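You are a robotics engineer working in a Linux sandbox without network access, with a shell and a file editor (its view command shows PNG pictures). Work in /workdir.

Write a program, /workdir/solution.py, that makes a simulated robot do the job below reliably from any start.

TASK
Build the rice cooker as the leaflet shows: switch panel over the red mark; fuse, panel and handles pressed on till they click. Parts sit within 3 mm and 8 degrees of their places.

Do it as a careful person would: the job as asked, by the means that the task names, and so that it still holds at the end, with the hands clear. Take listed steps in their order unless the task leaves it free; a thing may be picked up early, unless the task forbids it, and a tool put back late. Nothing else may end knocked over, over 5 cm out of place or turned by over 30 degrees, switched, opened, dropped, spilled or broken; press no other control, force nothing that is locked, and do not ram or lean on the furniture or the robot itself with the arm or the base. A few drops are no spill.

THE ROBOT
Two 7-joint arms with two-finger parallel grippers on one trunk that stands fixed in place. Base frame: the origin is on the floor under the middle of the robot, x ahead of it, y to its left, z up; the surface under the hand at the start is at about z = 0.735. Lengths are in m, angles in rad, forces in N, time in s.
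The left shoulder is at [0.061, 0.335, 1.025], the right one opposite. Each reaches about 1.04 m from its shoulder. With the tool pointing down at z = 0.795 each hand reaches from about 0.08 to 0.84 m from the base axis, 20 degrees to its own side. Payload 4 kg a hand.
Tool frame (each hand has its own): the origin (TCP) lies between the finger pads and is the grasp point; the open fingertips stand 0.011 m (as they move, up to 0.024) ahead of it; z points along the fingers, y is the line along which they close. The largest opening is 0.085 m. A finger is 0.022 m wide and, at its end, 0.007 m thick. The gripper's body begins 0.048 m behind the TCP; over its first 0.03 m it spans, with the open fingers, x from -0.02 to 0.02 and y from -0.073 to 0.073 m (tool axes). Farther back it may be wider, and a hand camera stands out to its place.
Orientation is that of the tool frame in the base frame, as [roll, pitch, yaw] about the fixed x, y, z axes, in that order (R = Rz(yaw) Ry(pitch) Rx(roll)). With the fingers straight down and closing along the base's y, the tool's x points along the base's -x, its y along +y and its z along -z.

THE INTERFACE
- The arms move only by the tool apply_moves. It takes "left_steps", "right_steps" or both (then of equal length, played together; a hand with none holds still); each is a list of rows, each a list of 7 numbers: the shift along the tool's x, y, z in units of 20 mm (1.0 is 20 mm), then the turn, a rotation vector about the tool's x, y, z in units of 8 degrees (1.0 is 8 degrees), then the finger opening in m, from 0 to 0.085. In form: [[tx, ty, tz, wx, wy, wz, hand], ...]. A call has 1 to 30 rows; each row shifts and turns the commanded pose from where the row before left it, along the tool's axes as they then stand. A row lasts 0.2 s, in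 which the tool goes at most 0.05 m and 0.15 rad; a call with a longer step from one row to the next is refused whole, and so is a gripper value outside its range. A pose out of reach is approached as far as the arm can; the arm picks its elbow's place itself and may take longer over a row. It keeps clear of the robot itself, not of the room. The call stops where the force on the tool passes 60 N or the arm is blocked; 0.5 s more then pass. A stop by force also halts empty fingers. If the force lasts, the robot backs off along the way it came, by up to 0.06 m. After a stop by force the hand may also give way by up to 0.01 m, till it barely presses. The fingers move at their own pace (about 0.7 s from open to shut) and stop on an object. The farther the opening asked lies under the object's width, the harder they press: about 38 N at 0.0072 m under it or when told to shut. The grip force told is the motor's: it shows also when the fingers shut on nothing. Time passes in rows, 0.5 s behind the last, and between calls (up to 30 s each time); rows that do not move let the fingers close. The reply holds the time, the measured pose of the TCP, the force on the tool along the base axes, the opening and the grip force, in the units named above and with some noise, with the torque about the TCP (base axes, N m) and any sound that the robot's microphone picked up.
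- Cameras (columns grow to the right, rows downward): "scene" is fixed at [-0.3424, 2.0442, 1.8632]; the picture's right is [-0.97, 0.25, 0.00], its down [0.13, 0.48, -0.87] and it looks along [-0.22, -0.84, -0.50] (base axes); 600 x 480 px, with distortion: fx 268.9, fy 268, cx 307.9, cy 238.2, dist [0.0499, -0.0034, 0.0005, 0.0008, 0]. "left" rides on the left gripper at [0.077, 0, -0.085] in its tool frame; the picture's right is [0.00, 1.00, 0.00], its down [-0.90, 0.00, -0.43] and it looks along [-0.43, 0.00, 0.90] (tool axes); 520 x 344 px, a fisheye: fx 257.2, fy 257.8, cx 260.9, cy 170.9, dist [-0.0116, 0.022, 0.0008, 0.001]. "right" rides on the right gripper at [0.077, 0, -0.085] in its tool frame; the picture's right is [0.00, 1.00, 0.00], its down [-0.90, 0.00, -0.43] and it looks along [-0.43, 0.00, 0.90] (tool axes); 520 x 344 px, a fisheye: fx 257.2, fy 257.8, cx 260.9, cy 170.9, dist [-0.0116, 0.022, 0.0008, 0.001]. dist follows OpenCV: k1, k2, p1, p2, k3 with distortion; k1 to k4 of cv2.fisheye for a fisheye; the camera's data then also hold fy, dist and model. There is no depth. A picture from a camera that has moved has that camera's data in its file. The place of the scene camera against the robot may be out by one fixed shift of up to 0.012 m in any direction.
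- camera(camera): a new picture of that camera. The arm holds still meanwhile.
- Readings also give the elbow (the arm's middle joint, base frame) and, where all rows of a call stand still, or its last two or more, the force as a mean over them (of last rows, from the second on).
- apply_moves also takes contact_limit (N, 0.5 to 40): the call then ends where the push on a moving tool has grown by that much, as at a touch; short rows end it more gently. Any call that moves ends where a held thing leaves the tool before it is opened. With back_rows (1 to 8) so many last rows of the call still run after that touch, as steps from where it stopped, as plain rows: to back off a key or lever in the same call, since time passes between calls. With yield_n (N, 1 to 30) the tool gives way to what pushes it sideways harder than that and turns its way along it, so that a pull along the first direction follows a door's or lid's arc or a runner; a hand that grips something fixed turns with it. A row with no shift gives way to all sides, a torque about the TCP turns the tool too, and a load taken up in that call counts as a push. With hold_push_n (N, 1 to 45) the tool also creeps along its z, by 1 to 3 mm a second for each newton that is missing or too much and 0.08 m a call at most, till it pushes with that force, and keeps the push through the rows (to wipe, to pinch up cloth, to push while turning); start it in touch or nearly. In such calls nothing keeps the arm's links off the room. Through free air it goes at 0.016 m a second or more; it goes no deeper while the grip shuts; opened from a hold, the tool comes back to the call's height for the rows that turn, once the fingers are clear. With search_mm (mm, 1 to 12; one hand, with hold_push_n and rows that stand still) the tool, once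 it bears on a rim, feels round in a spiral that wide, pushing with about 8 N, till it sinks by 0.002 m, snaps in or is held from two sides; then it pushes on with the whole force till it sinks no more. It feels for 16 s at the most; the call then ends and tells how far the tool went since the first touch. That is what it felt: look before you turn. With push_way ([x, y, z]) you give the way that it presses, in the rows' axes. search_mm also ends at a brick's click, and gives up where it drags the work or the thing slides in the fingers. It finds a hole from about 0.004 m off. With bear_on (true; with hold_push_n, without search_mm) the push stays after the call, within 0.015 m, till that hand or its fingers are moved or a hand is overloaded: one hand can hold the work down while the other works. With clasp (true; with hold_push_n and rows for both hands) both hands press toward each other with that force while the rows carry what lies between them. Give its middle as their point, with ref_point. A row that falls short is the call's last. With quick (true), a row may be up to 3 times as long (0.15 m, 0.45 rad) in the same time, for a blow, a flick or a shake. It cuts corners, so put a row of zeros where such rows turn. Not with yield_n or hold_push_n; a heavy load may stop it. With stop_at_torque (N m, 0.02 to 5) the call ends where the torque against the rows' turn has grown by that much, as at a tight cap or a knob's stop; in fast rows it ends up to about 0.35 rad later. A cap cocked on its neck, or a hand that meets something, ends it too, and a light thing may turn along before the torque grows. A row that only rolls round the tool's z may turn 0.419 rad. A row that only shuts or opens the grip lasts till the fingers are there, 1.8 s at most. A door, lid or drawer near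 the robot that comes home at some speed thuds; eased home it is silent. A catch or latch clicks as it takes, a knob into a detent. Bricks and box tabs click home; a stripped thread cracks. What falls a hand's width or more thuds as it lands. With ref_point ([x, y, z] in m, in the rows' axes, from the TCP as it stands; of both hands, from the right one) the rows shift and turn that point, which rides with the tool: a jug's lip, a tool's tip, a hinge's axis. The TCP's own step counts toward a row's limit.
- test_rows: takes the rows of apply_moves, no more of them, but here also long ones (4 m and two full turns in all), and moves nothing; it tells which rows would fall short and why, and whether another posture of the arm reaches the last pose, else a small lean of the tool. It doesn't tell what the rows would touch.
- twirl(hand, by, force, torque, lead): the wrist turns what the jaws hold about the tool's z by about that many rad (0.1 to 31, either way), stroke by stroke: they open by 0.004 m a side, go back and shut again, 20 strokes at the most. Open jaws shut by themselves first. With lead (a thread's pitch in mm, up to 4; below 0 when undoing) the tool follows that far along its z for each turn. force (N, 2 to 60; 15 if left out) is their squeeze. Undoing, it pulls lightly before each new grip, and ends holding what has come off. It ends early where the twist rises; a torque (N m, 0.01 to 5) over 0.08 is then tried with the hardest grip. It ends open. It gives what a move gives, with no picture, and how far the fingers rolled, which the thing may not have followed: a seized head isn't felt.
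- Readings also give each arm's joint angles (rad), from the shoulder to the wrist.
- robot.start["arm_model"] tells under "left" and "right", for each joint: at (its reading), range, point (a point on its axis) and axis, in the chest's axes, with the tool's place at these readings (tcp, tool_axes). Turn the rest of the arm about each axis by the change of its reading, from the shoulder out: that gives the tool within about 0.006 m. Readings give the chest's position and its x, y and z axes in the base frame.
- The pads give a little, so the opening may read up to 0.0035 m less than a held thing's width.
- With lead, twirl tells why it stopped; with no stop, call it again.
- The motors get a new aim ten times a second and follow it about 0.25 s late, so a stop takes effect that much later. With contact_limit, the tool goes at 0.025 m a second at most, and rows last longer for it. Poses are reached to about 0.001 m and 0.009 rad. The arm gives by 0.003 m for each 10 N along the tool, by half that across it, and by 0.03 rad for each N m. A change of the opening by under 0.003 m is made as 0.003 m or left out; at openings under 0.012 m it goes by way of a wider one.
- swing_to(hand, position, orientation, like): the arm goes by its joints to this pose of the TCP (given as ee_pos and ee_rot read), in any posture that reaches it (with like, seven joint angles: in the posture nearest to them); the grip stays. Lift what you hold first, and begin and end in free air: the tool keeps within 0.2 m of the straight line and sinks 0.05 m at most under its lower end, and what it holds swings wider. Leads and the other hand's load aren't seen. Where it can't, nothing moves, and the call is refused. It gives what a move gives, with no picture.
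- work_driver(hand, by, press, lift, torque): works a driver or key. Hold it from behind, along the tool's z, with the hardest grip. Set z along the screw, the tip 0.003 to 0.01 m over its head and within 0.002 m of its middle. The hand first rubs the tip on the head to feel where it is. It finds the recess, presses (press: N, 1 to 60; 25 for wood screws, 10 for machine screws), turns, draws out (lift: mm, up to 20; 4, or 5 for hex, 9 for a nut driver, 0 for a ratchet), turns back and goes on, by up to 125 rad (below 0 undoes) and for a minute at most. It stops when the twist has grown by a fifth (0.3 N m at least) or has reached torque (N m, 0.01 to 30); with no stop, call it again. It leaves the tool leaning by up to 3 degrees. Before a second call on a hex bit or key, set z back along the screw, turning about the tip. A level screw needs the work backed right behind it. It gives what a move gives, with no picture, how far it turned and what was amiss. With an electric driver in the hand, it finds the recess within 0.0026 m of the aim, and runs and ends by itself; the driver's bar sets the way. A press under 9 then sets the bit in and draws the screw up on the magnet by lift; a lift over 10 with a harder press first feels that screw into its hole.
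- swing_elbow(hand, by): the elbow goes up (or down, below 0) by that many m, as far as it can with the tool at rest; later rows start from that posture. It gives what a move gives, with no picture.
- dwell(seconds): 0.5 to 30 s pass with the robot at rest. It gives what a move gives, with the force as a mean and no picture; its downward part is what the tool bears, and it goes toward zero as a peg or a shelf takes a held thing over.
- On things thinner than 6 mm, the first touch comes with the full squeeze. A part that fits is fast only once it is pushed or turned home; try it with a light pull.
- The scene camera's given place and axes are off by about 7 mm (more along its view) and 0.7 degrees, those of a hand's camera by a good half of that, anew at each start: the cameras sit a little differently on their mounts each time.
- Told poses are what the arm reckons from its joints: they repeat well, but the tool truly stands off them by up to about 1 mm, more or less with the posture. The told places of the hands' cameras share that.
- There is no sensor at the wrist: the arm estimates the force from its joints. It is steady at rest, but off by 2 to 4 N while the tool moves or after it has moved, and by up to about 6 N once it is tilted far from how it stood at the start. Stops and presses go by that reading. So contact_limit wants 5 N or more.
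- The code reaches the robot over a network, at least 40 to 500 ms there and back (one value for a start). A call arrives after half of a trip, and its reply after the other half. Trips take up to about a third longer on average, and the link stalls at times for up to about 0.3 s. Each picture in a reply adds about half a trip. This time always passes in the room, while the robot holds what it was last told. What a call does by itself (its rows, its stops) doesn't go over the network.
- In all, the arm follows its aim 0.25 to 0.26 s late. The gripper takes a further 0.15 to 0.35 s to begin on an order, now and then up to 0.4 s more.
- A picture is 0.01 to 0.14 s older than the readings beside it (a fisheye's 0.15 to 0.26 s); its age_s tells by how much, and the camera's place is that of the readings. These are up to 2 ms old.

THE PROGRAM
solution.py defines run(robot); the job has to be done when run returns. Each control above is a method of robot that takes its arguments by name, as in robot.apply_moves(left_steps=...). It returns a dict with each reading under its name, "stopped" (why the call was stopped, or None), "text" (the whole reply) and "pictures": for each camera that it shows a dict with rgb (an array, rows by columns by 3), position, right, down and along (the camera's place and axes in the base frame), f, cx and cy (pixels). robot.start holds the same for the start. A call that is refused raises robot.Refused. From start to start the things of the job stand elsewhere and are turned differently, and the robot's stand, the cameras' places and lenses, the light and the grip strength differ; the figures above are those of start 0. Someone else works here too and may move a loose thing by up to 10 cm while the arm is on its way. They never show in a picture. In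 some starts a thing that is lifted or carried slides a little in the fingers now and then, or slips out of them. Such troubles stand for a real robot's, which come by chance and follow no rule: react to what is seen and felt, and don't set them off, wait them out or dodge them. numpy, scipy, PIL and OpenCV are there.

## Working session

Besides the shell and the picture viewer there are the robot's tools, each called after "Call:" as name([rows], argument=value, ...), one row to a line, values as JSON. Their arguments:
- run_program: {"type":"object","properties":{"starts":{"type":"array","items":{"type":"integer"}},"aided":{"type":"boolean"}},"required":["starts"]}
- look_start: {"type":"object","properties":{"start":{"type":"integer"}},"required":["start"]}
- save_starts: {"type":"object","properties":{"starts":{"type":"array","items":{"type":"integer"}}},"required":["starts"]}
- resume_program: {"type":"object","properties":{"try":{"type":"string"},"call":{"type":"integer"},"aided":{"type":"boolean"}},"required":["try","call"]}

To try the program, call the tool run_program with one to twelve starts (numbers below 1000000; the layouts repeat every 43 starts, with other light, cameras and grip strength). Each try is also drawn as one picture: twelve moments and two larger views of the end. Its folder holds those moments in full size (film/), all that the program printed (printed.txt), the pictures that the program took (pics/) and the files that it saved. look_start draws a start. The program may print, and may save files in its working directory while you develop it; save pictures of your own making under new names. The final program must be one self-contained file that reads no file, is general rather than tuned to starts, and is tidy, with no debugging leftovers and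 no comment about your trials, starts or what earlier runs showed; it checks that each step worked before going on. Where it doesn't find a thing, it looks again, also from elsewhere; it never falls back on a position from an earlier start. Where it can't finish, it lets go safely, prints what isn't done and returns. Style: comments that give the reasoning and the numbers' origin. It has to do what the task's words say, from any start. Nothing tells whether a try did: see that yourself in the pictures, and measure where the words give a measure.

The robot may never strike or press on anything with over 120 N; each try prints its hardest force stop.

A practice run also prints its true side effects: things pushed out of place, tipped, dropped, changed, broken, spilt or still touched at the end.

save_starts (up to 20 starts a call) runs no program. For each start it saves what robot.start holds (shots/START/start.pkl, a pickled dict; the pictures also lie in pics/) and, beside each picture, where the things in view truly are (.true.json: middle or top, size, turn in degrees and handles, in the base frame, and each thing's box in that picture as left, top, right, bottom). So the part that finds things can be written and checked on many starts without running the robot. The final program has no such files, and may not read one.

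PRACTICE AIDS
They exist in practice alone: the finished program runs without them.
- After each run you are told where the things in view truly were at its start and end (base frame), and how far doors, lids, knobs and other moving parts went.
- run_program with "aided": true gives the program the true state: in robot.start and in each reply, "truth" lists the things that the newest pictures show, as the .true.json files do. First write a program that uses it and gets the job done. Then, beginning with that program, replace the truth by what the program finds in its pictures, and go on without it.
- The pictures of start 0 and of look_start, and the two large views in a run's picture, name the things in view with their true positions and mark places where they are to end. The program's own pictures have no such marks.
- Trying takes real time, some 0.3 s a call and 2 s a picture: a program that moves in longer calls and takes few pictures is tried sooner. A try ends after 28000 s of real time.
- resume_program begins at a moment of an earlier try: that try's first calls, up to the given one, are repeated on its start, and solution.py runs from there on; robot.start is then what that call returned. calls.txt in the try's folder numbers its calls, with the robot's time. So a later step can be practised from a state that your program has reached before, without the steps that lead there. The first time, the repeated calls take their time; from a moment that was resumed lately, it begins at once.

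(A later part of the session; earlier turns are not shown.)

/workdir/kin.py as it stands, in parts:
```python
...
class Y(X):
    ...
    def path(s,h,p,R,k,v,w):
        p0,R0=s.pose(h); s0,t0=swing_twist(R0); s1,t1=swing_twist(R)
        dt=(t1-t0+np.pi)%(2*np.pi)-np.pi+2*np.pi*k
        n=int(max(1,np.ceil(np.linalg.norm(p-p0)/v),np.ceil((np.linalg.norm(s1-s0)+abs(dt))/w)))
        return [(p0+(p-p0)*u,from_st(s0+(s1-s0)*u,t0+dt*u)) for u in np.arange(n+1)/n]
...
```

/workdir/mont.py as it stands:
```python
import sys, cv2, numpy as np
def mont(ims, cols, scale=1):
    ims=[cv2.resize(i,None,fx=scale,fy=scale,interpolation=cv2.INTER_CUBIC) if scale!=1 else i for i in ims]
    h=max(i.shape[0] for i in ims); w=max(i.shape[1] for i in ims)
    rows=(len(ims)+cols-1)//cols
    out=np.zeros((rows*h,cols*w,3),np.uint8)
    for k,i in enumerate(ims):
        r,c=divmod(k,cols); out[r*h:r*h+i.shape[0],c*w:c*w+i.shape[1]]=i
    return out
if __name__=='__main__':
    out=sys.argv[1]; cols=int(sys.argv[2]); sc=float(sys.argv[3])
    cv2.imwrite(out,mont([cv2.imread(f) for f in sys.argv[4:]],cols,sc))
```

Call:
run_program(starts=[686,613,282,175])

```text
start 686: the program ran to its end; ended at 1621 s after 926 calls; force stops 0; side effects: none; picture: runs/072_start686/film.png
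truly, at the start (base frame, m): rice cooker base middle [0.655, -0.088, 0.748], turned -102.0 degrees; ceramic post middle [0.444, -0.101, 0.746], turned -152.0 degrees; ceramic post middle [0.488, -0.118, 0.746], turned 93.0 degrees; ceramic post middle [0.522, 0.004, 0.746], turned -22.0 degrees; switch arm middle [0.355, -0.038, 0.739], turned -102.0 degrees; sensor spring middle [0.767, -0.235, 0.741], turned -86.0 degrees; heating plate middle [0.366, 0.095, 0.745], turned 107.0 degrees; pot sensor middle [0.49, -0.16, 0.743], turned 149.0 degrees; rice cooker shell middle [0.656, 0.155, 0.785], turned -87.0 degrees; inner pot middle [0.715, -0.36, 0.78], turned -90.0 degrees; rice cooker lid middle [0.528, -0.374, 0.756], turned -97.0 degrees; thermal fuse middle [0.54, -0.218, 0.741], turned -95.0 degrees; switch panel middle [0.7, -0.224, 0.743], turned 11.0 degrees; side handle middle [0.505, 0.224, 0.744], turned 33.0 degrees; side handle middle [0.429, -0.172, 0.744], turned -166.0 degrees; steel thumb nut middle [0.48, 0.313, 0.741], turned -90.0 degrees
truly, at the end (base frame, m): rice cooker base middle [0.656, -0.086, 0.748], turned -102.0 degrees; rice cooker shell middle [0.648, -0.086, 0.801], turned -102.0 degrees; rice cooker lid middle [0.657, -0.088, 0.877], turned -94.0 degrees; switch panel middle [0.567, -0.069, 0.787], turned -101.0 degrees; side handle middle [0.638, -0.18, 0.83], turned -103.0 degrees; motor end bell middle [0.525, 0.393, 0.754], turned 0.0 degrees; motor stator middle [0.525, 0.478, 0.753], turned 0.0 degrees; front fan guard middle [0.7, 0.371, 0.754], turned 0.0 degrees; motor rotor middle [0.755, 0.508, 0.8], turned -90.0 degrees; guard cap middle [0.755, 0.581, 0.742], turned -90.0 degrees
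the fingers did not close on the ceramic post; looking again
the fingers did not close on the ceramic post; looking again
The rice cooker is built.

start 613: the program ran to its end; ended at 1710 s after 828 calls; force stops 0; side effects: none; picture: runs/072_start613/film.png
truly, at the start (base frame, m): rice cooker base middle [0.604, -0.101, 0.748], turned -96.0 degrees; ceramic post middle [0.459, -0.013, 0.746], turned -115.0 degrees; ceramic post middle [0.359, -0.006, 0.746], turned 171.0 degrees; ceramic post middle [0.341, 0.048, 0.746], turned 10.0 degrees; sensor spring middle [0.436, 0.049, 0.741], turned 142.0 degrees; heating plate middle [0.527, 0.15, 0.745], turned -92.0 degrees; pot sensor middle [0.743, -0.224, 0.743], turned -6.0 degrees; rice cooker shell middle [0.701, 0.13, 0.785], turned -90.0 degrees; inner pot middle [0.68, -0.348, 0.78], turned -81.0 degrees; rice cooker lid middle [0.366, -0.244, 0.756], turned -75.0 degrees; thermal fuse middle [0.735, -0.103, 0.741], turned 80.0 degrees; switch panel middle [0.739, -0.171, 0.743], turned 27.0 degrees; side handle middle [0.447, -0.086, 0.744], turned -55.0 degrees; side handle middle [0.556, 0.045, 0.744], turned 35.0 degrees; steel thumb nut middle [0.535, 0.313, 0.741], turned -90.0 degrees; steel thumb nut middle [0.48, 0.313, 0.741], turned -90.0 degrees
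truly, at the end (base frame, m): rice cooker base middle [0.604, -0.1, 0.748], turned -96.0 degrees; switch arm middle [0.577, -0.098, 0.747], turned -96.0 degrees; heating plate middle [0.606, -0.1, 0.764], turned -96.0 degrees; pot sensor middle [0.606, -0.1, 0.771], turned -9.0 degrees; rice cooker shell middle [0.596, -0.1, 0.801], turned -95.0 degrees; inner pot middle [0.606, -0.101, 0.818], turned -85.0 degrees; rice cooker lid middle [0.605, -0.101, 0.877], turned -65.0 degrees; switch panel middle [0.514, -0.092, 0.787], turned -95.0 degrees; side handle middle [0.597, -0.195, 0.83], turned -95.0 degrees; side handle middle [0.614, -0.007, 0.83], turned 85.0 degrees; motor end bell middle [0.525, 0.393, 0.754], turned 0.0 degrees; motor stator middle [0.525, 0.478, 0.753], turned 0.0 degrees; front fan guard middle [0.7, 0.371, 0.754], turned 0.0 degrees; motor rotor middle [0.755, 0.508, 0.8], turned -90.0 degrees; guard cap middle [0.755, 0.581, 0.742], turned -90.0 degrees
The rice cooker is built.

start 282: the program ran to its end; ended at 1431 s after 845 calls; force stops 0; side effects: none; picture: runs/072_start282/film.png
truly, at the start (base frame, m): rice cooker base middle [0.657, -0.112, 0.748], turned -88.0 degrees; ceramic post middle [0.532, -0.039, 0.746], turned -34.0 degrees; ceramic post middle [0.532, 0.034, 0.746], turned 165.0 degrees; ceramic post middle [0.475, -0.237, 0.746], turned 106.0 degrees; switch arm middle [0.35, -0.065, 0.739], turned 7.0 degrees; sensor spring middle [0.745, -0.222, 0.741], turned -69.0 degrees; heating plate middle [0.451, 0.162, 0.745], turned -154.0 degrees; pot sensor middle [0.7, -0.233, 0.743], turned 159.0 degrees; rice cooker shell middle [0.688, 0.137, 0.785], turned -93.0 degrees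; inner pot middle [0.715, -0.36, 0.78], turned -90.0 degrees; rice cooker lid middle [0.474, -0.392, 0.756], turned -138.0 degrees; thermal fuse middle [0.456, -0.193, 0.741], turned 8.0 degrees; switch panel middle [0.519, -0.116, 0.743], turned -33.0 degrees; side handle middle [0.441, -0.078, 0.744], turned 99.0 degrees; side handle middle [0.444, 0.0, 0.744], turned -58.0 degrees; steel thumb nut middle [0.48, 0.313, 0.741], turned -90.0 degrees
truly, at the end (base frame, m): rice cooker base middle [0.658, -0.112, 0.748], turned -88.0 degrees; heating plate middle [0.658, -0.112, 0.764], turned 152.0 degrees; rice cooker shell middle [0.648, -0.112, 0.801], turned -87.0 degrees; inner pot middle [0.658, -0.112, 0.818], turned -85.0 degrees; rice cooker lid middle [0.657, -0.112, 0.877], turned -142.0 degrees; switch panel middle [0.566, -0.116, 0.787], turned -87.0 degrees; side handle middle [0.662, -0.206, 0.83], turned 92.0 degrees; motor end bell middle [0.525, 0.393, 0.754], turned 0.0 degrees; motor stator middle [0.525, 0.478, 0.753], turned 0.0 degrees; steel thumb nut middle [0.535, 0.313, 0.741], turned -90.0 degrees; front fan guard middle [0.7, 0.371, 0.754], turned 0.0 degrees; motor rotor middle [0.755, 0.508, 0.8], turned -90.0 degrees; guard cap middle [0.755, 0.581, 0.742], turned -90.0 degrees
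the switch panel is not in the fingers as it was taken; looking again
The rice cooker is built.

start 175: the program ran to its end; ended at 1320 s after 724 calls; force stops 0; side effects: none; picture: runs/072_start175/film.png
truly, at the start (base frame, m): rice cooker base middle [0.605, -0.081, 0.748], turned -96.0 degrees; ceramic post middle [0.447, -0.1, 0.746], turned 25.0 degrees; ceramic post middle [0.332, -0.259, 0.746], turned 54.0 degrees; ceramic post middle [0.48, -0.181, 0.746], turned 170.0 degrees; switch arm middle [0.358, -0.116, 0.739], turned -62.0 degrees; sensor spring middle [0.683, -0.25, 0.741], turned 24.0 degrees; heating plate middle [0.341, 0.12, 0.745], turned 111.0 degrees; pot sensor middle [0.433, -0.219, 0.743], turned 137.0 degrees; rice cooker shell middle [0.685, 0.155, 0.785], turned -82.0 degrees; inner pot middle [0.711, -0.359, 0.78], turned -89.0 degrees; rice cooker lid middle [0.528, -0.36, 0.756], turned -90.0 degrees; thermal fuse middle [0.732, -0.108, 0.741], turned -44.0 degrees; switch panel middle [0.658, -0.202, 0.763], turned 2.0 degrees; side handle middle [0.733, -0.179, 0.744], turned -162.0 degrees; side handle middle [0.547, -0.218, 0.744], turned -99.0 degrees; steel thumb nut middle [0.48, 0.313, 0.741], turned -90.0 degrees
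truly, at the end (base frame, m): rice cooker base middle [0.606, -0.08, 0.748], turned -96.0 degrees; heating plate middle [0.606, -0.079, 0.764], turned 144.0 degrees; rice cooker shell middle [0.597, -0.078, 0.801], turned -96.0 degrees; inner pot middle [0.606, -0.08, 0.818], turned -94.0 degrees; rice cooker lid middle [0.606, -0.08, 0.877], turned -96.0 degrees; switch panel middle [0.515, -0.07, 0.787], turned -96.0 degrees; motor end bell middle [0.525, 0.393, 0.754], turned 0.0 degrees; motor stator middle [0.525, 0.478, 0.753], turned 0.0 degrees; steel thumb nut middle [0.48, 0.313, 0.741], turned -90.0 degrees; steel thumb nut middle [0.535, 0.313, 0.741], turned -90.0 degrees; front fan guard middle [0.7, 0.371, 0.754], turned 0.0 degrees; motor rotor middle [0.755, 0.508, 0.8], turned -90.0 degrees; guard cap middle [0.755, 0.581, 0.742], turned -90.0 degrees
The rice cooker is built.
```

```bash
cd /workdir; python sheet.py 72; python - <<'E'
import glob,cv2,os
from mont import mont
ims=[]
for d in ['/workdir/runs/072_start686/pics/','/workdir/runs/072_start282/pics/']:
  fs=sorted([f for f in glob.glob(d+'*.png')],key=lambda f:int(os.path.basename(f).split('_')[0]))
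  names=[os.path.basename(f)[:-4] for f in fs]
  idx=[i for i in range(3,len(names)-1) if names[i].endswith('left') and int(names[i+1].split('_')[0])==int(names[i].split('_')[0])+1]
  print([(names[i-1],names[i]) for i in idx])
  for i in (idx[:2] if '686' in d else idx[-1:]):
    for n in names[i-2:i]+[names[i+1]]:
      im=cv2.imread(d+n+'.png'); cv2.putText(im,n,(5,16),0,.6,(255,0,255),2); ims.append(im)
cv2.imwrite('v/a.png',mont(ims,3))
E
```

```text
[('086_right', '092_left'), ('169_right', '175_left'), ('430_right', '433_left')]
[('356_right', '359_left'), ('622_left', '629_left')]
```

View /workdir/v/a.png

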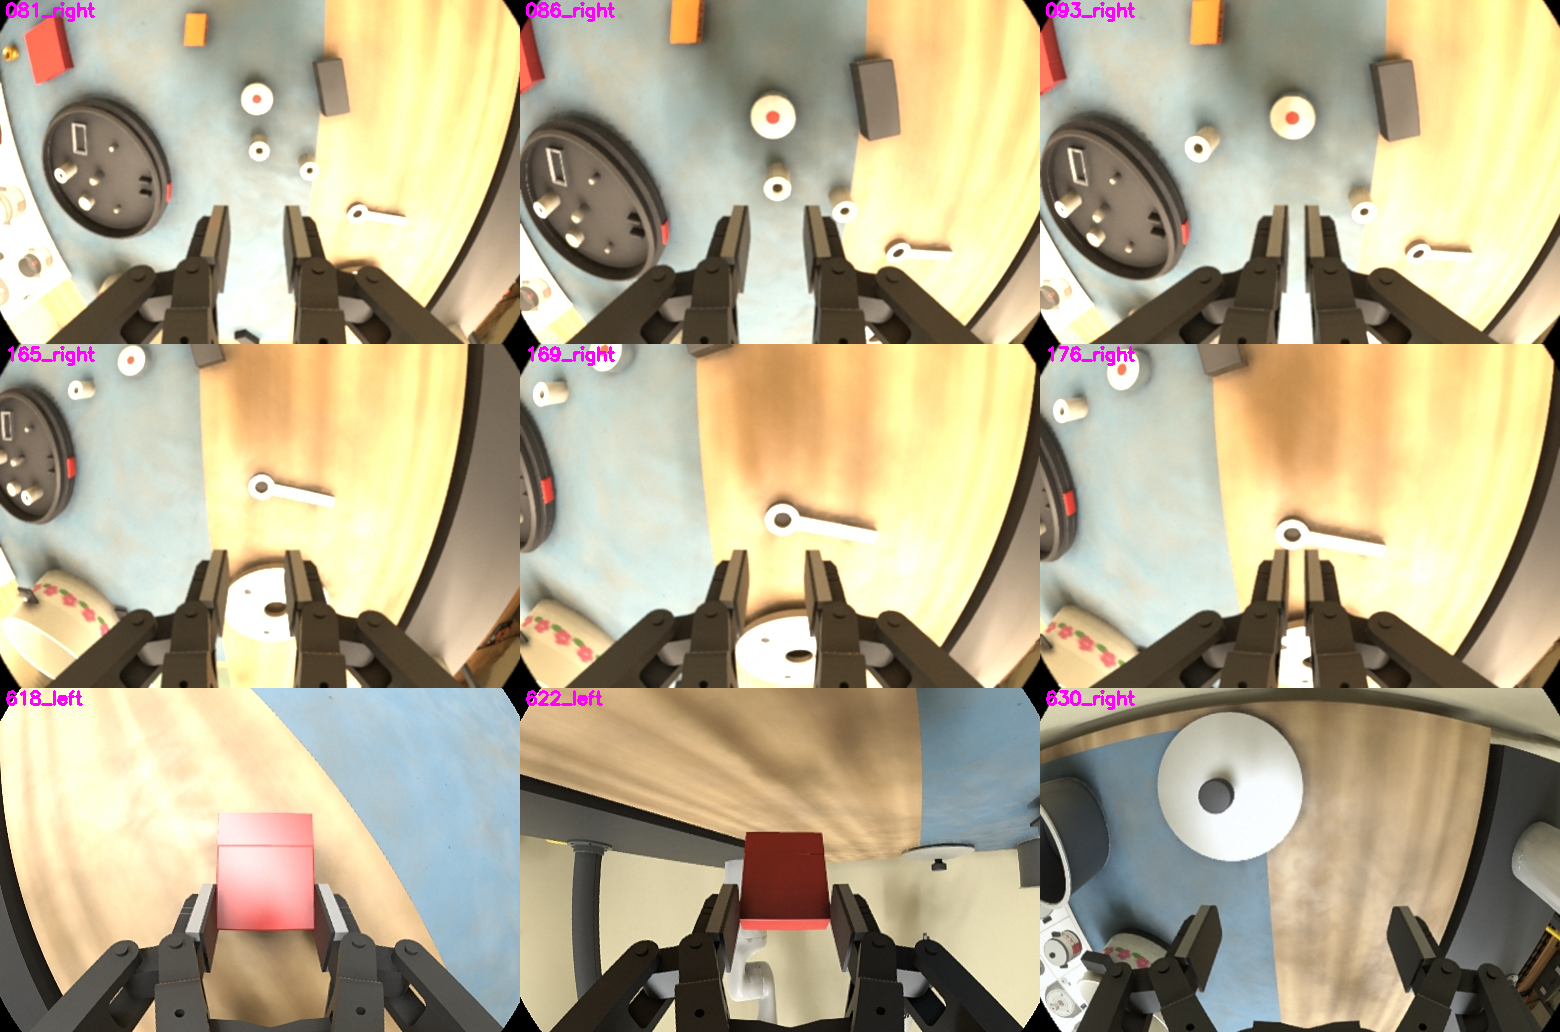

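View /workdir/v/sheet.png

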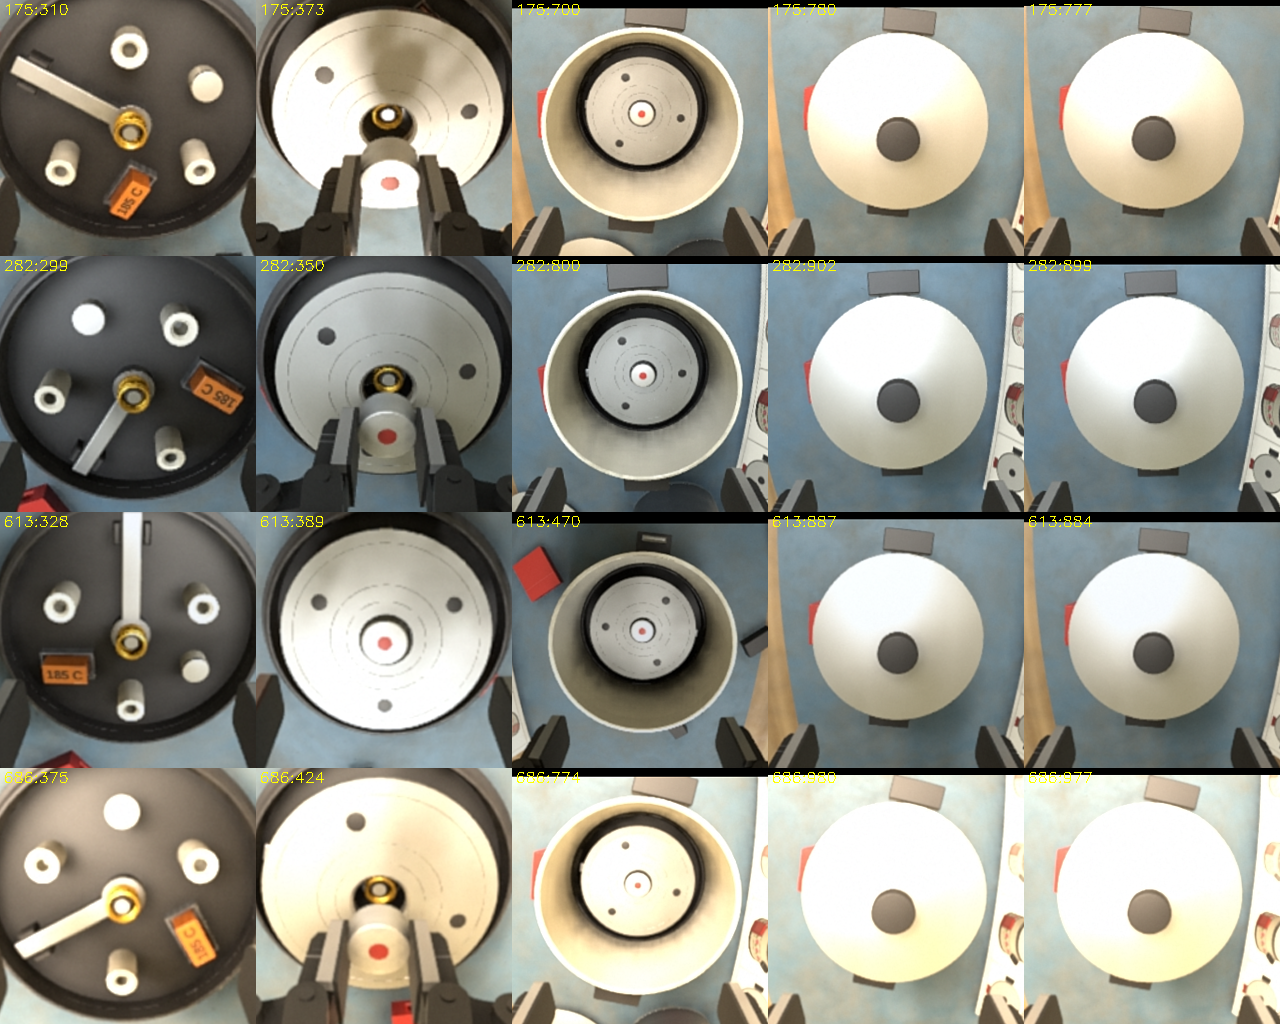

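Call:
run_program(starts=[700,703,707,710,714,717,721,724,728,731,735,738])

```text
start 700: the program ran to its end; ended at 1593 s after 725 calls; force stops 0; side effects: none; picture: runs/073_start700/film.png
truly, at the start (base frame, m): rice cooker base middle [0.592, -0.158, 0.748], turned -180.0 degrees; ceramic post middle [0.445, -0.194, 0.746], turned -64.0 degrees; ceramic post middle [0.608, 0.024, 0.746], turned 43.0 degrees; switch arm middle [0.609, -0.285, 0.739], turned -101.0 degrees; sensor spring middle [0.707, -0.075, 0.741], turned -131.0 degrees; heating plate middle [0.504, 0.144, 0.745], turned -57.0 degrees; rice cooker shell middle [0.741, 0.09, 0.785], turned -93.0 degrees; inner pot middle [0.765, -0.41, 0.78], turned -90.0 degrees; rice cooker lid middle [0.586, -0.444, 0.756], turned 96.0 degrees; thermal fuse middle [0.711, -0.259, 0.741], turned 17.0 degrees; switch panel middle [0.51, -0.289, 0.743], turned 104.0 degrees; side handle middle [0.55, 0.004, 0.744], turned 166.0 degrees; side handle middle [0.457, -0.097, 0.744], turned 97.0 degrees; steel thumb nut middle [0.53, 0.263, 0.741], turned -90.0 degrees; steel thumb nut middle [0.585, 0.263, 0.741], turned -90.0 degrees; motor end bell middle [0.575, 0.343, 0.754], turned 0.0 degrees
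truly, at the end (base frame, m): rice cooker base middle [0.593, -0.158, 0.748], turned -179.0 degrees; heating plate middle [0.593, -0.159, 0.764], turned -58.0 degrees; rice cooker shell middle [0.592, -0.149, 0.801], turned -178.0 degrees; inner pot middle [0.592, -0.158, 0.818], turned -88.0 degrees; rice cooker lid middle [0.592, -0.158, 0.877], turned 98.0 degrees; switch panel middle [0.589, -0.067, 0.787], turned -177.0 degrees; side handle middle [0.498, -0.162, 0.83], turned -179.0 degrees; motor end bell middle [0.575, 0.343, 0.754], turned 0.0 degrees; motor stator middle [0.575, 0.428, 0.753], turned 0.0 degrees; front fan guard middle [0.75, 0.321, 0.754], turned 0.0 degrees; motor rotor middle [0.805, 0.458, 0.8], turned -90.0 degrees; guard cap middle [0.805, 0.531, 0.742], turned -90.0 degrees
The rice cooker is built.

start 703: the program ran to its end; ended at 1536 s after 732 calls; force stops 0; side effects: none; picture: runs/073_start703/film.png
truly, at the start (base frame, m): rice cooker base middle [0.621, -0.103, 0.748], turned -89.0 degrees; ceramic post middle [0.448, 0.011, 0.746], turned 86.0 degrees; ceramic post middle [0.543, 0.22, 0.746], turned -87.0 degrees; ceramic post middle [0.559, 0.182, 0.746], turned -36.0 degrees; switch arm middle [0.483, -0.255, 0.739], turned -4.0 degrees; sensor spring middle [0.757, -0.133, 0.741], turned -12.0 degrees; heating plate middle [0.443, 0.198, 0.745], turned -164.0 degrees; pot sensor middle [0.743, -0.233, 0.743], turned 13.0 degrees; rice cooker shell middle [0.701, 0.13, 0.785], turned -90.0 degrees; inner pot middle [0.693, -0.385, 0.78], turned -90.0 degrees; rice cooker lid middle [0.339, -0.332, 0.756], turned 101.0 degrees; thermal fuse middle [0.494, 0.013, 0.741], turned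 -24.0 degrees; switch panel middle [0.383, -0.135, 0.743], turned -33.0 degrees; side handle middle [0.599, -0.246, 0.744], turned 79.0 degrees; side handle middle [0.499, 0.063, 0.744], turned 121.0 degrees; steel thumb nut middle [0.48, 0.313, 0.741], turned -90.0 degrees
truly, at the end (base frame, m): rice cooker base middle [0.621, -0.103, 0.748], turned -89.0 degrees; heating plate middle [0.623, -0.103, 0.764], turned 151.0 degrees; rice cooker shell middle [0.613, -0.104, 0.801], turned -89.0 degrees; inner pot middle [0.622, -0.104, 0.818], turned -89.0 degrees; rice cooker lid middle [0.623, -0.104, 0.877], turned 73.0 degrees; switch panel middle [0.531, -0.106, 0.787], turned -89.0 degrees; side handle middle [0.625, -0.198, 0.83], turned 91.0 degrees; side handle middle [0.62, -0.009, 0.83], turned 92.0 degrees; motor end bell middle [0.525, 0.393, 0.754], turned 0.0 degrees; motor stator middle [0.525, 0.478, 0.753], turned 0.0 degrees; steel thumb nut middle [0.48, 0.313, 0.741], turned -90.0 degrees; steel thumb nut middle [0.535, 0.313, 0.741], turned -90.0 degrees; front fan guard middle [0.7, 0.371, 0.754], turned 0.0 degrees; motor rotor middle [0.755, 0.508, 0.8], turned -90.0 degrees; guard cap middle [0.755, 0.581, 0.742], turned -90.0 degrees
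The rice cooker is built.

start 707: the program ran to its end; ended at 1702 s after 916 calls; force stops 0; side effects: none; picture: runs/073_start707/film.png
truly, at the start (base frame, m): rice cooker base middle [0.693, -0.102, 0.748], turned -174.0 degrees; ceramic post middle [0.392, -0.198, 0.746], turned 97.0 degrees; ceramic post middle [0.458, -0.192, 0.746], turned 125.0 degrees; ceramic post middle [0.385, -0.107, 0.746], turned -118.0 degrees; switch arm middle [0.571, -0.324, 0.739], turned 98.0 degrees; sensor spring middle [0.57, -0.149, 0.741], turned 157.0 degrees; heating plate middle [0.453, 0.184, 0.745], turned 63.0 degrees; pot sensor middle [0.526, -0.054, 0.743], turned 17.0 degrees; rice cooker shell middle [0.695, 0.127, 0.785], turned -91.0 degrees; inner pot middle [0.708, -0.358, 0.78], turned -88.0 degrees; rice cooker lid middle [0.435, -0.397, 0.756], turned 92.0 degrees; thermal fuse middle [0.66, -0.239, 0.741], turned 31.0 degrees; switch panel middle [0.54, -0.226, 0.743], turned 44.0 degrees; side handle middle [0.486, 0.062, 0.744], turned 150.0 degrees; side handle middle [0.467, -0.085, 0.744], turned -178.0 degrees; steel thumb nut middle [0.48, 0.313, 0.741], turned -90.0 degrees
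truly, at the end (base frame, m): rice cooker base middle [0.693, -0.102, 0.748], turned -174.0 degrees; heating plate middle [0.694, -0.103, 0.764], turned 66.0 degrees; rice cooker shell middle [0.693, -0.094, 0.801], turned -174.0 degrees; inner pot middle [0.693, -0.103, 0.818], turned -82.0 degrees; rice cooker lid middle [0.694, -0.103, 0.877], turned 53.0 degrees; switch panel middle [0.684, -0.012, 0.787], turned -174.0 degrees; side handle middle [0.6, -0.113, 0.83], turned -174.0 degrees; motor end bell middle [0.525, 0.393, 0.754], turned 0.0 degrees; motor stator middle [0.525, 0.478, 0.753], turned 0.0 degrees; front fan guard middle [0.7, 0.371, 0.754], turned 0.0 degrees; motor rotor middle [0.755, 0.508, 0.8], turned -90.0 degrees; guard cap middle [0.755, 0.581, 0.742], turned -90.0 degrees
the ceramic post is not where it was; looking again
the thermal fuse has slipped out of the fingers; looking again
the thermal fuse has slipped out of the fingers; looking again
the switch panel has slipped out of the fingers; looking again
The rice cooker is built.

start 710: the program ran to its end; ended at 1576 s after 766 calls; force stops 0; side effects: none; picture: runs/073_start710/film.png
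truly, at the start (base frame, m): rice cooker base middle [0.614, -0.105, 0.748], turned -90.0 degrees; ceramic post middle [0.524, -0.239, 0.746], turned -171.0 degrees; ceramic post middle [0.531, 0.028, 0.746], turned -94.0 degrees; ceramic post middle [0.358, -0.207, 0.746], turned 34.0 degrees; switch arm middle [0.443, -0.226, 0.739], turned 167.0 degrees; sensor spring middle [0.717, 0.002, 0.741], turned 175.0 degrees; heating plate middle [0.501, 0.163, 0.745], turned 80.0 degrees; pot sensor middle [0.736, -0.126, 0.743], turned -4.0 degrees; rice cooker shell middle [0.684, 0.139, 0.785], turned -88.0 degrees; inner pot middle [0.715, -0.36, 0.78], turned -90.0 degrees; rice cooker lid middle [0.498, -0.398, 0.756], turned -154.0 degrees; thermal fuse middle [0.472, -0.089, 0.741], turned -67.0 degrees; switch panel middle [0.731, -0.246, 0.743], turned 156.0 degrees; side handle middle [0.409, -0.125, 0.744], turned 143.0 degrees; side handle middle [0.591, -0.237, 0.744], turned -53.0 degrees; steel thumb nut middle [0.535, 0.313, 0.741], turned -90.0 degrees
truly, at the end (base frame, m): rice cooker base middle [0.616, -0.105, 0.748], turned -90.0 degrees; heating plate middle [0.617, -0.104, 0.764], turned 30.0 degrees; rice cooker shell middle [0.607, -0.104, 0.801], turned -90.0 degrees; inner pot middle [0.617, -0.105, 0.818], turned -89.0 degrees; rice cooker lid middle [0.617, -0.104, 0.877], turned -153.0 degrees; switch panel middle [0.525, -0.104, 0.787], turned -90.0 degrees; side handle middle [0.617, -0.198, 0.83], turned 90.0 degrees; motor end bell middle [0.525, 0.393, 0.754], turned 0.0 degrees; motor stator middle [0.525, 0.478, 0.753], turned 0.0 degrees; steel thumb nut middle [0.535, 0.313, 0.741], turned -90.0 degrees; front fan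 guard middle [0.7, 0.371, 0.754], turned 0.0 degrees; motor rotor middle [0.755, 0.508, 0.8], turned -90.0 degrees; guard cap middle [0.755, 0.581, 0.742], turned -90.0 degrees
The rice cooker is built.

start 714: the program ran to its end; ended at 1500 s after 764 calls; force stops 0; side effects: none; picture: runs/073_start714/film.png
truly, at the start (base frame, m): rice cooker base middle [0.614, -0.105, 0.748], turned -90.0 degrees; ceramic post middle [0.742, -0.106, 0.746], turned -14.0 degrees; ceramic post middle [0.511, 0.264, 0.746], turned -133.0 degrees; ceramic post middle [0.504, -0.025, 0.746], turned 83.0 degrees; switch arm middle [0.427, -0.134, 0.739], turned -4.0 degrees; sensor spring middle [0.484, -0.2, 0.741], turned 93.0 degrees; heating plate middle [0.521, 0.117, 0.745], turned -177.0 degrees; pot sensor middle [0.689, -0.251, 0.743], turned 89.0 degrees; rice cooker shell middle [0.701, 0.13, 0.785], turned -90.0 degrees; inner pot middle [0.71, -0.357, 0.78], turned -92.0 degrees; rice cooker lid middle [0.53, -0.373, 0.756], turned -90.0 degrees; thermal fuse middle [0.742, -0.069, 0.741], turned 163.0 degrees; switch panel middle [0.343, -0.135, 0.743], turned -149.0 degrees; side handle middle [0.373, 0.03, 0.744], turned -155.0 degrees; side handle middle [0.637, -0.23, 0.744], turned -173.0 degrees; steel thumb nut middle [0.535, 0.313, 0.741], turned -90.0 degrees
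truly, at the end (base frame, m): rice cooker base middle [0.615, -0.105, 0.748], turned -90.0 degrees; heating plate middle [0.616, -0.105, 0.764], turned 150.0 degrees; pot sensor middle [0.616, -0.105, 0.771], turned 88.0 degrees; rice cooker shell middle [0.607, -0.105, 0.801], turned -90.0 degrees; inner pot middle [0.616, -0.105, 0.818], turned -91.0 degrees; rice cooker lid middle [0.616, -0.104, 0.877], turned -90.0 degrees; switch panel middle [0.525, -0.105, 0.787], turned -89.0 degrees; side handle middle [0.616, -0.01, 0.83], turned -90.0 degrees; side handle middle [0.616, -0.199, 0.83], turned -90.0 degrees; motor end bell middle [0.525, 0.393, 0.754], turned 0.0 degrees; motor stator middle [0.525, 0.478, 0.753], turned 0.0 degrees; front fan guard middle [0.7, 0.371, 0.754], turned 0.0 degrees; motor rotor middle [0.755, 0.508, 0.8], turned -90.0 degrees; guard cap middle [0.755, 0.581, 0.742], turned -90.0 degrees
The rice cooker is built.

start 717: the program ran to its end; ended at 1718 s after 849 calls; force stops 0; side effects: none; picture: runs/073_start717/film.png
truly, at the start (base frame, m): rice cooker base middle [0.618, -0.103, 0.748], turned -2.0 degrees; ceramic post middle [0.428, -0.089, 0.746], turned 98.0 degrees; ceramic post middle [0.436, -0.124, 0.746], turned -29.0 degrees; ceramic post middle [0.433, -0.234, 0.746], turned 165.0 degrees; switch arm middle [0.476, -0.183, 0.739], turned 0.0 degrees; sensor spring middle [0.547, 0.057, 0.741], turned -51.0 degrees; heating plate middle [0.448, 0.167, 0.745], turned -165.0 degrees; pot sensor middle [0.498, 0.057, 0.743], turned -78.0 degrees; rice cooker shell middle [0.701, 0.13, 0.785], turned -90.0 degrees; inner pot middle [0.7, -0.381, 0.78], turned -90.0 degrees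; rice cooker lid middle [0.486, -0.385, 0.756], turned -134.0 degrees; thermal fuse middle [0.738, -0.014, 0.741], turned 27.0 degrees; switch panel middle [0.363, -0.123, 0.743], turned -82.0 degrees; side handle middle [0.482, -0.056, 0.744], turned -36.0 degrees; side handle middle [0.66, -0.23, 0.744], turned -97.0 degrees; steel thumb nut middle [0.535, 0.313, 0.741], turned -90.0 degrees
truly, at the end (base frame, m): rice cooker base middle [0.618, -0.102, 0.748], turned -2.0 degrees; rice cooker shell middle [0.618, -0.11, 0.801], turned -1.0 degrees; inner pot middle [0.618, -0.101, 0.818], turned -91.0 degrees; rice cooker lid middle [0.618, -0.101, 0.877], turned -133.0 degrees; switch panel middle [0.617, -0.192, 0.787], turned -1.0 degrees; side handle middle [0.524, -0.099, 0.83], turned 179.0 degrees; motor end bell middle [0.525, 0.393, 0.754], turned 0.0 degrees; motor stator middle [0.525, 0.478, 0.753], turned 0.0 degrees; front fan guard middle [0.7, 0.371, 0.754], turned 0.0 degrees; motor rotor middle [0.755, 0.508, 0.8], turned -90.0 degrees; guard cap middle [0.755, 0.581, 0.742], turned -90.0 degrees
the shell is not where it was; looking again
the switch panel has slipped out of the fingers; looking again
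The rice cooker is built.

start 721: the program ran to its end; ended at 1703 s after 791 calls; force stops 0; side effects: none; picture: runs/073_start721/film.png
truly, at the start (base frame, m): rice cooker base middle [0.651, -0.086, 0.748], turned -94.0 degrees; ceramic post middle [0.458, -0.049, 0.746], turned -49.0 degrees; ceramic post middle [0.792, -0.103, 0.746], turned 51.0 degrees; switch arm middle [0.45, -0.227, 0.739], turned -36.0 degrees; sensor spring middle [0.661, -0.253, 0.741], turned -129.0 degrees; heating plate middle [0.559, 0.114, 0.745], turned 141.0 degrees; pot sensor middle [0.789, -0.234, 0.743], turned -125.0 degrees; rice cooker shell middle [0.751, 0.13, 0.785], turned -90.0 degrees; inner pot middle [0.757, -0.365, 0.78], turned -94.0 degrees; rice cooker lid middle [0.526, -0.398, 0.756], turned -140.0 degrees; thermal fuse middle [0.731, -0.222, 0.741], turned -163.0 degrees; switch panel middle [0.571, -0.233, 0.743], turned -171.0 degrees; side handle middle [0.506, -0.15, 0.744], turned -118.0 degrees; side handle middle [0.516, -0.05, 0.744], turned -123.0 degrees; steel thumb nut middle [0.53, 0.313, 0.741], turned -90.0 degrees; steel thumb nut middle [0.585, 0.313, 0.741], turned -90.0 degrees
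truly, at the end (base frame, m): rice cooker base middle [0.652, -0.086, 0.748], turned -94.0 degrees; rice cooker shell middle [0.643, -0.085, 0.801], turned -95.0 degrees; inner pot middle [0.652, -0.086, 0.818], turned -98.0 degrees; rice cooker lid middle [0.652, -0.086, 0.877], turned -144.0 degrees; switch panel middle [0.561, -0.078, 0.787], turned -94.0 degrees; side handle middle [0.66, 0.009, 0.83], turned 85.0 degrees; motor end bell middle [0.575, 0.393, 0.754], turned 0.0 degrees; motor stator middle [0.575, 0.478, 0.753], turned 0.0 degrees; front fan guard middle [0.75, 0.371, 0.754], turned 0.0 degrees; motor rotor middle [0.805, 0.508, 0.8], turned -90.0 degrees; guard cap middle [0.805, 0.581, 0.742], turned -90.0 degrees
the switch panel is not where it was; looking again
The rice cooker is built.

start 724: the program ran to its end; ended at 1743 s after 796 calls; force stops 0; side effects: none; picture: runs/073_start724/film.png
truly, at the start (base frame, m): rice cooker base middle [0.686, -0.11, 0.748], turned -87.0 degrees; ceramic post middle [0.467, -0.117, 0.746], turned 119.0 degrees; ceramic post middle [0.473, -0.063, 0.746], turned -121.0 degrees; ceramic post middle [0.435, -0.006, 0.746], turned -172.0 degrees; switch arm middle [0.542, -0.188, 0.739], turned -47.0 degrees; sensor spring middle [0.542, -0.041, 0.741], turned 171.0 degrees; heating plate middle [0.51, 0.183, 0.745], turned 147.0 degrees; pot sensor middle [0.808, -0.185, 0.743], turned -37.0 degrees; rice cooker shell middle [0.737, 0.098, 0.785], turned -88.0 degrees; inner pot middle [0.765, -0.36, 0.78], turned -90.0 degrees; rice cooker lid middle [0.497, -0.386, 0.756], turned -23.0 degrees; thermal fuse middle [0.727, -0.234, 0.741], turned -42.0 degrees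; switch panel middle [0.419, -0.223, 0.743], turned -135.0 degrees; side handle middle [0.551, 0.033, 0.744], turned -167.0 degrees; side handle middle [0.642, -0.316, 0.744], turned 177.0 degrees; steel thumb nut middle [0.53, 0.313, 0.741], turned -90.0 degrees
truly, at the end (base frame, m): rice cooker base middle [0.687, -0.109, 0.748], turned -86.0 degrees; heating plate middle [0.688, -0.108, 0.764], turned 154.0 degrees; rice cooker shell middle [0.678, -0.109, 0.801], turned -86.0 degrees; inner pot middle [0.688, -0.108, 0.818], turned -86.0 degrees; rice cooker lid middle [0.687, -0.108, 0.877], turned -34.0 degrees; switch panel middle [0.596, -0.114, 0.787], turned -86.0 degrees; side handle middle [0.694, -0.202, 0.83], turned -86.0 degrees; motor end bell middle [0.575, 0.393, 0.754], turned 0.0 degrees; motor stator middle [0.575, 0.478, 0.753], turned 0.0 degrees; steel thumb nut middle [0.585, 0.313, 0.741], turned -90.0 degrees; front fan guard middle [0.75, 0.371, 0.754], turned 0.0 degrees; motor rotor middle [0.805, 0.508, 0.8], turned -90.0 degrees; guard cap middle [0.805, 0.581, 0.742], turned -90.0 degrees
The rice cooker is built.

start 728: the program ran to its end; ended at 1444 s after 783 calls; force stops 0; side effects: none; picture: runs/073_start728/film.png
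truly, at the start (base frame, m): rice cooker base middle [0.667, -0.173, 0.748], turned -96.0 degrees; ceramic post middle [0.6, -0.037, 0.746], turned -114.0 degrees; ceramic post middle [0.421, -0.241, 0.746], turned 13.0 degrees; switch arm middle [0.431, -0.133, 0.739], turned -20.0 degrees; sensor spring middle [0.532, -0.017, 0.741], turned -14.0 degrees; heating plate middle [0.528, 0.122, 0.745], turned -162.0 degrees; pot sensor middle [0.456, -0.295, 0.743], turned -30.0 degrees; rice cooker shell middle [0.732, 0.106, 0.785], turned -97.0 degrees; inner pot middle [0.726, -0.418, 0.78], turned 179.0 degrees; rice cooker lid middle [0.507, -0.426, 0.756], turned -1.0 degrees; thermal fuse middle [0.682, -0.049, 0.741], turned 175.0 degrees; switch panel middle [0.525, -0.152, 0.743], turned -22.0 degrees; side handle middle [0.452, -0.013, 0.744], turned -10.0 degrees; side handle middle [0.806, -0.089, 0.744], turned 112.0 degrees; steel thumb nut middle [0.53, 0.263, 0.741], turned -90.0 degrees; steel thumb nut middle [0.585, 0.263, 0.741], turned -90.0 degrees
truly, at the end (base frame, m): rice cooker base middle [0.667, -0.173, 0.748], turned -96.0 degrees; rice cooker shell middle [0.658, -0.172, 0.801], turned -96.0 degrees; inner pot middle [0.667, -0.173, 0.818], turned 174.0 degrees; rice cooker lid middle [0.667, -0.174, 0.877], turned -7.0 degrees; switch panel middle [0.576, -0.164, 0.787], turned -95.0 degrees; side handle middle [0.676, -0.079, 0.83], turned -95.0 degrees; side handle middle [0.657, -0.267, 0.83], turned 84.0 degrees; motor end bell middle [0.575, 0.343, 0.754], turned 0.0 degrees; motor stator middle [0.575, 0.428, 0.753], turned 0.0 degrees; steel thumb nut middle [0.53, 0.263, 0.741], turned -90.0 degrees; spacer sleeve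 middle [0.53, 0.493, 0.741], turned -90.0 degrees; steel thumb nut middle [0.585, 0.263, 0.741], turned -90.0 degrees; front fan guard middle [0.75, 0.321, 0.754], turned 0.0 degrees; motor rotor middle [0.805, 0.458, 0.8], turned -90.0 degrees; guard cap middle [0.805, 0.531, 0.742], turned -90.0 degrees
the lid has slipped out of the fingers; looking again
The rice cooker is built.

start 731: the program ran to its end; ended at 1342 s after 732 calls; force stops 0; side effects: none; picture: runs/073_start731/film.png
truly, at the start (base frame, m): rice cooker base middle [0.624, -0.098, 0.748], turned -98.0 degrees; ceramic post middle [0.381, 0.036, 0.746], turned 8.0 degrees; ceramic post middle [0.437, 0.021, 0.746], turned 138.0 degrees; ceramic post middle [0.518, -0.237, 0.746], turned 51.0 degrees; switch arm middle [0.391, -0.163, 0.739], turned -162.0 degrees; sensor spring middle [0.652, -0.223, 0.741], turned 68.0 degrees; heating plate middle [0.386, 0.161, 0.745], turned -135.0 degrees; pot sensor middle [0.754, -0.19, 0.743], turned -153.0 degrees; rice cooker shell middle [0.608, 0.116, 0.785], turned -89.0 degrees; inner pot middle [0.715, -0.36, 0.78], turned -90.0 degrees; rice cooker lid middle [0.464, -0.358, 0.756], turned -97.0 degrees; thermal fuse middle [0.753, -0.068, 0.741], turned 67.0 degrees; switch panel middle [0.482, -0.07, 0.743], turned -115.0 degrees; side handle middle [0.373, -0.073, 0.744], turned -145.0 degrees; side handle middle [0.596, -0.262, 0.744], turned -42.0 degrees; steel thumb nut middle [0.535, 0.313, 0.741], turned -90.0 degrees
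truly, at the end (base frame, m): rice cooker base middle [0.625, -0.097, 0.748], turned -97.0 degrees; heating plate middle [0.626, -0.098, 0.764], turned -97.0 degrees; pot sensor middle [0.626, -0.098, 0.771], turned -159.0 degrees; rice cooker shell middle [0.616, -0.097, 0.801], turned -99.0 degrees; inner pot middle [0.625, -0.098, 0.818], turned -83.0 degrees; rice cooker lid middle [0.625, -0.099, 0.877], turned -91.0 degrees; switch panel middle [0.535, -0.084, 0.787], turned -98.0 degrees; side handle middle [0.64, -0.005, 0.83], turned -97.0 degrees; side handle middle [0.611, -0.192, 0.83], turned -99.0 degrees; motor end bell middle [0.525, 0.393, 0.754], turned 0.0 degrees; motor stator middle [0.525, 0.478, 0.753], turned 0.0 degrees; front fan guard middle [0.7, 0.371, 0.754], turned 0.0 degrees; motor rotor middle [0.755, 0.508, 0.8], turned -90.0 degrees; guard cap middle [0.755, 0.581, 0.742], turned -90.0 degrees
The rice cooker is built.

start 735: the program ran to its end; ended at 1506 s after 728 calls; force stops 0; side effects: none; picture: runs/073_start735/film.png
truly, at the start (base frame, m): rice cooker base middle [0.659, -0.142, 0.748], turned -96.0 degrees; ceramic post middle [0.605, -0.006, 0.746], turned 8.0 degrees; ceramic post middle [0.523, -0.007, 0.746], turned -91.0 degrees; ceramic post middle [0.455, -0.049, 0.746], turned -43.0 degrees; switch arm middle [0.44, -0.19, 0.739], turned -30.0 degrees; sensor spring middle [0.792, -0.131, 0.741], turned 58.0 degrees; heating plate middle [0.508, 0.124, 0.745], turned -146.0 degrees; pot sensor middle [0.81, -0.295, 0.743], turned 108.0 degrees; rice cooker shell middle [0.751, 0.08, 0.785], turned -90.0 degrees; inner pot middle [0.738, -0.428, 0.78], turned -95.0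 degrees; rice cooker lid middle [0.463, -0.388, 0.756], turned -140.0 degrees; thermal fuse middle [0.799, -0.067, 0.741], turned -113.0 degrees; switch panel middle [0.517, -0.215, 0.743], turned 54.0 degrees; side handle middle [0.527, -0.118, 0.744], turned -25.0 degrees; side handle middle [0.732, -0.288, 0.744], turned 139.0 degrees; steel thumb nut middle [0.53, 0.263, 0.741], turned -90.0 degrees
truly, at the end (base frame, m): rice cooker base middle [0.66, -0.142, 0.748], turned -96.0 degrees; switch arm middle [0.631, -0.139, 0.747], turned -95.0 degrees; heating plate middle [0.661, -0.142, 0.764], turned -96.0 degrees; pot sensor middle [0.66, -0.142, 0.771], turned 105.0 degrees; rice cooker shell middle [0.65, -0.141, 0.801], turned -95.0 degrees; inner pot middle [0.659, -0.142, 0.818], turned -101.0 degrees; rice cooker lid middle [0.66, -0.142, 0.877], turned -145.0 degrees; switch panel middle [0.569, -0.133, 0.787], turned -95.0 degrees; side handle middle [0.668, -0.047, 0.83], turned -95.0 degrees; motor end bell middle [0.575, 0.343, 0.754], turned 0.0 degrees; motor stator middle [0.575, 0.428, 0.753], turned 0.0 degrees; steel thumb nut middle [0.53, 0.263, 0.741], turned -90.0 degrees; front fan guard middle [0.75, 0.321, 0.754], turned 0.0 degrees; motor rotor middle [0.805, 0.458, 0.8], turned -90.0 degrees; guard cap middle [0.805, 0.531, 0.742], turned -90.0 degrees
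the fingers did not close on the ceramic post; looking again
The rice cooker is built.

start 738: the program ran to its end; ended at 1746 s after 856 calls; force stops 0; side effects: none; picture: runs/073_start738/film.png
truly, at the start (base frame, m): rice cooker base middle [0.614, -0.105, 0.748], turned -90.0 degrees; ceramic post middle [0.4, 0.104, 0.746], turned -19.0 degrees; ceramic post middle [0.545, 0.109, 0.746], turned 28.0 degrees; ceramic post middle [0.72, 0.018, 0.746], turned -148.0 degrees; switch arm middle [0.485, -0.126, 0.739], turned -6.0 degrees; sensor spring middle [0.663, -0.218, 0.741], turned 94.0 degrees; heating plate middle [0.503, 0.209, 0.745], turned 171.0 degrees; pot sensor middle [0.518, -0.227, 0.743], turned -114.0 degrees; rice cooker shell middle [0.69, 0.159, 0.785], turned -90.0 degrees; inner pot middle [0.692, -0.365, 0.78], turned -102.0 degrees; rice cooker lid middle [0.343, -0.298, 0.756], turned -139.0 degrees; thermal fuse middle [0.76, -0.129, 0.741], turned -133.0 degrees; switch panel middle [0.768, -0.234, 0.743], turned -92.0 degrees; side handle middle [0.484, 0.048, 0.744], turned 127.0 degrees; side handle middle [0.416, -0.092, 0.744], turned 1.0 degrees; steel thumb nut middle [0.48, 0.313, 0.741], turned -90.0 degrees
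truly, at the end (base frame, m): rice cooker base middle [0.615, -0.105, 0.748], turned -90.0 degrees; heating plate middle [0.616, -0.105, 0.764], turned 150.0 degrees; pot sensor middle [0.617, -0.105, 0.771], turned -116.0 degrees; rice cooker shell middle [0.606, -0.106, 0.801], turned -89.0 degrees; inner pot middle [0.615, -0.105, 0.818], turned -100.0 degrees; rice cooker lid middle [0.615, -0.105, 0.877], turned -153.0 degrees; switch panel middle [0.524, -0.108, 0.787], turned -89.0 degrees; side handle middle [0.613, -0.011, 0.83], turned 92.0 degrees; side handle middle [0.618, -0.2, 0.83], turned -90.0 degrees; motor end bell middle [0.525, 0.393, 0.754], turned 0.0 degrees; motor stator middle [0.525, 0.478, 0.753], turned 0.0 degrees; steel thumb nut middle [0.48, 0.313, 0.741], turned -90.0 degrees; steel thumb nut middle [0.535, 0.313, 0.741], turned -90.0 degrees; front fan guard middle [0.7, 0.371, 0.754], turned 0.0 degrees; motor rotor middle [0.755, 0.508, 0.8], turned -90.0 degrees; guard cap middle [0.755, 0.581, 0.742], turned -90.0 degrees
the heating plate has slipped out of the fingers; looking again
the right hand has no clear way; looking again
The rice cooker is built.
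```

```bash
cd /workdir; python sheet.py 73; python - <<'E'
import cv2
im=cv2.imread('v/sheet.png'); h=im.shape[0]//12
cv2.imwrite('v/s1.png',im[:6*h]); cv2.imwrite('v/s2.png',im[6*h:])
E
```

```text
(no output)
```

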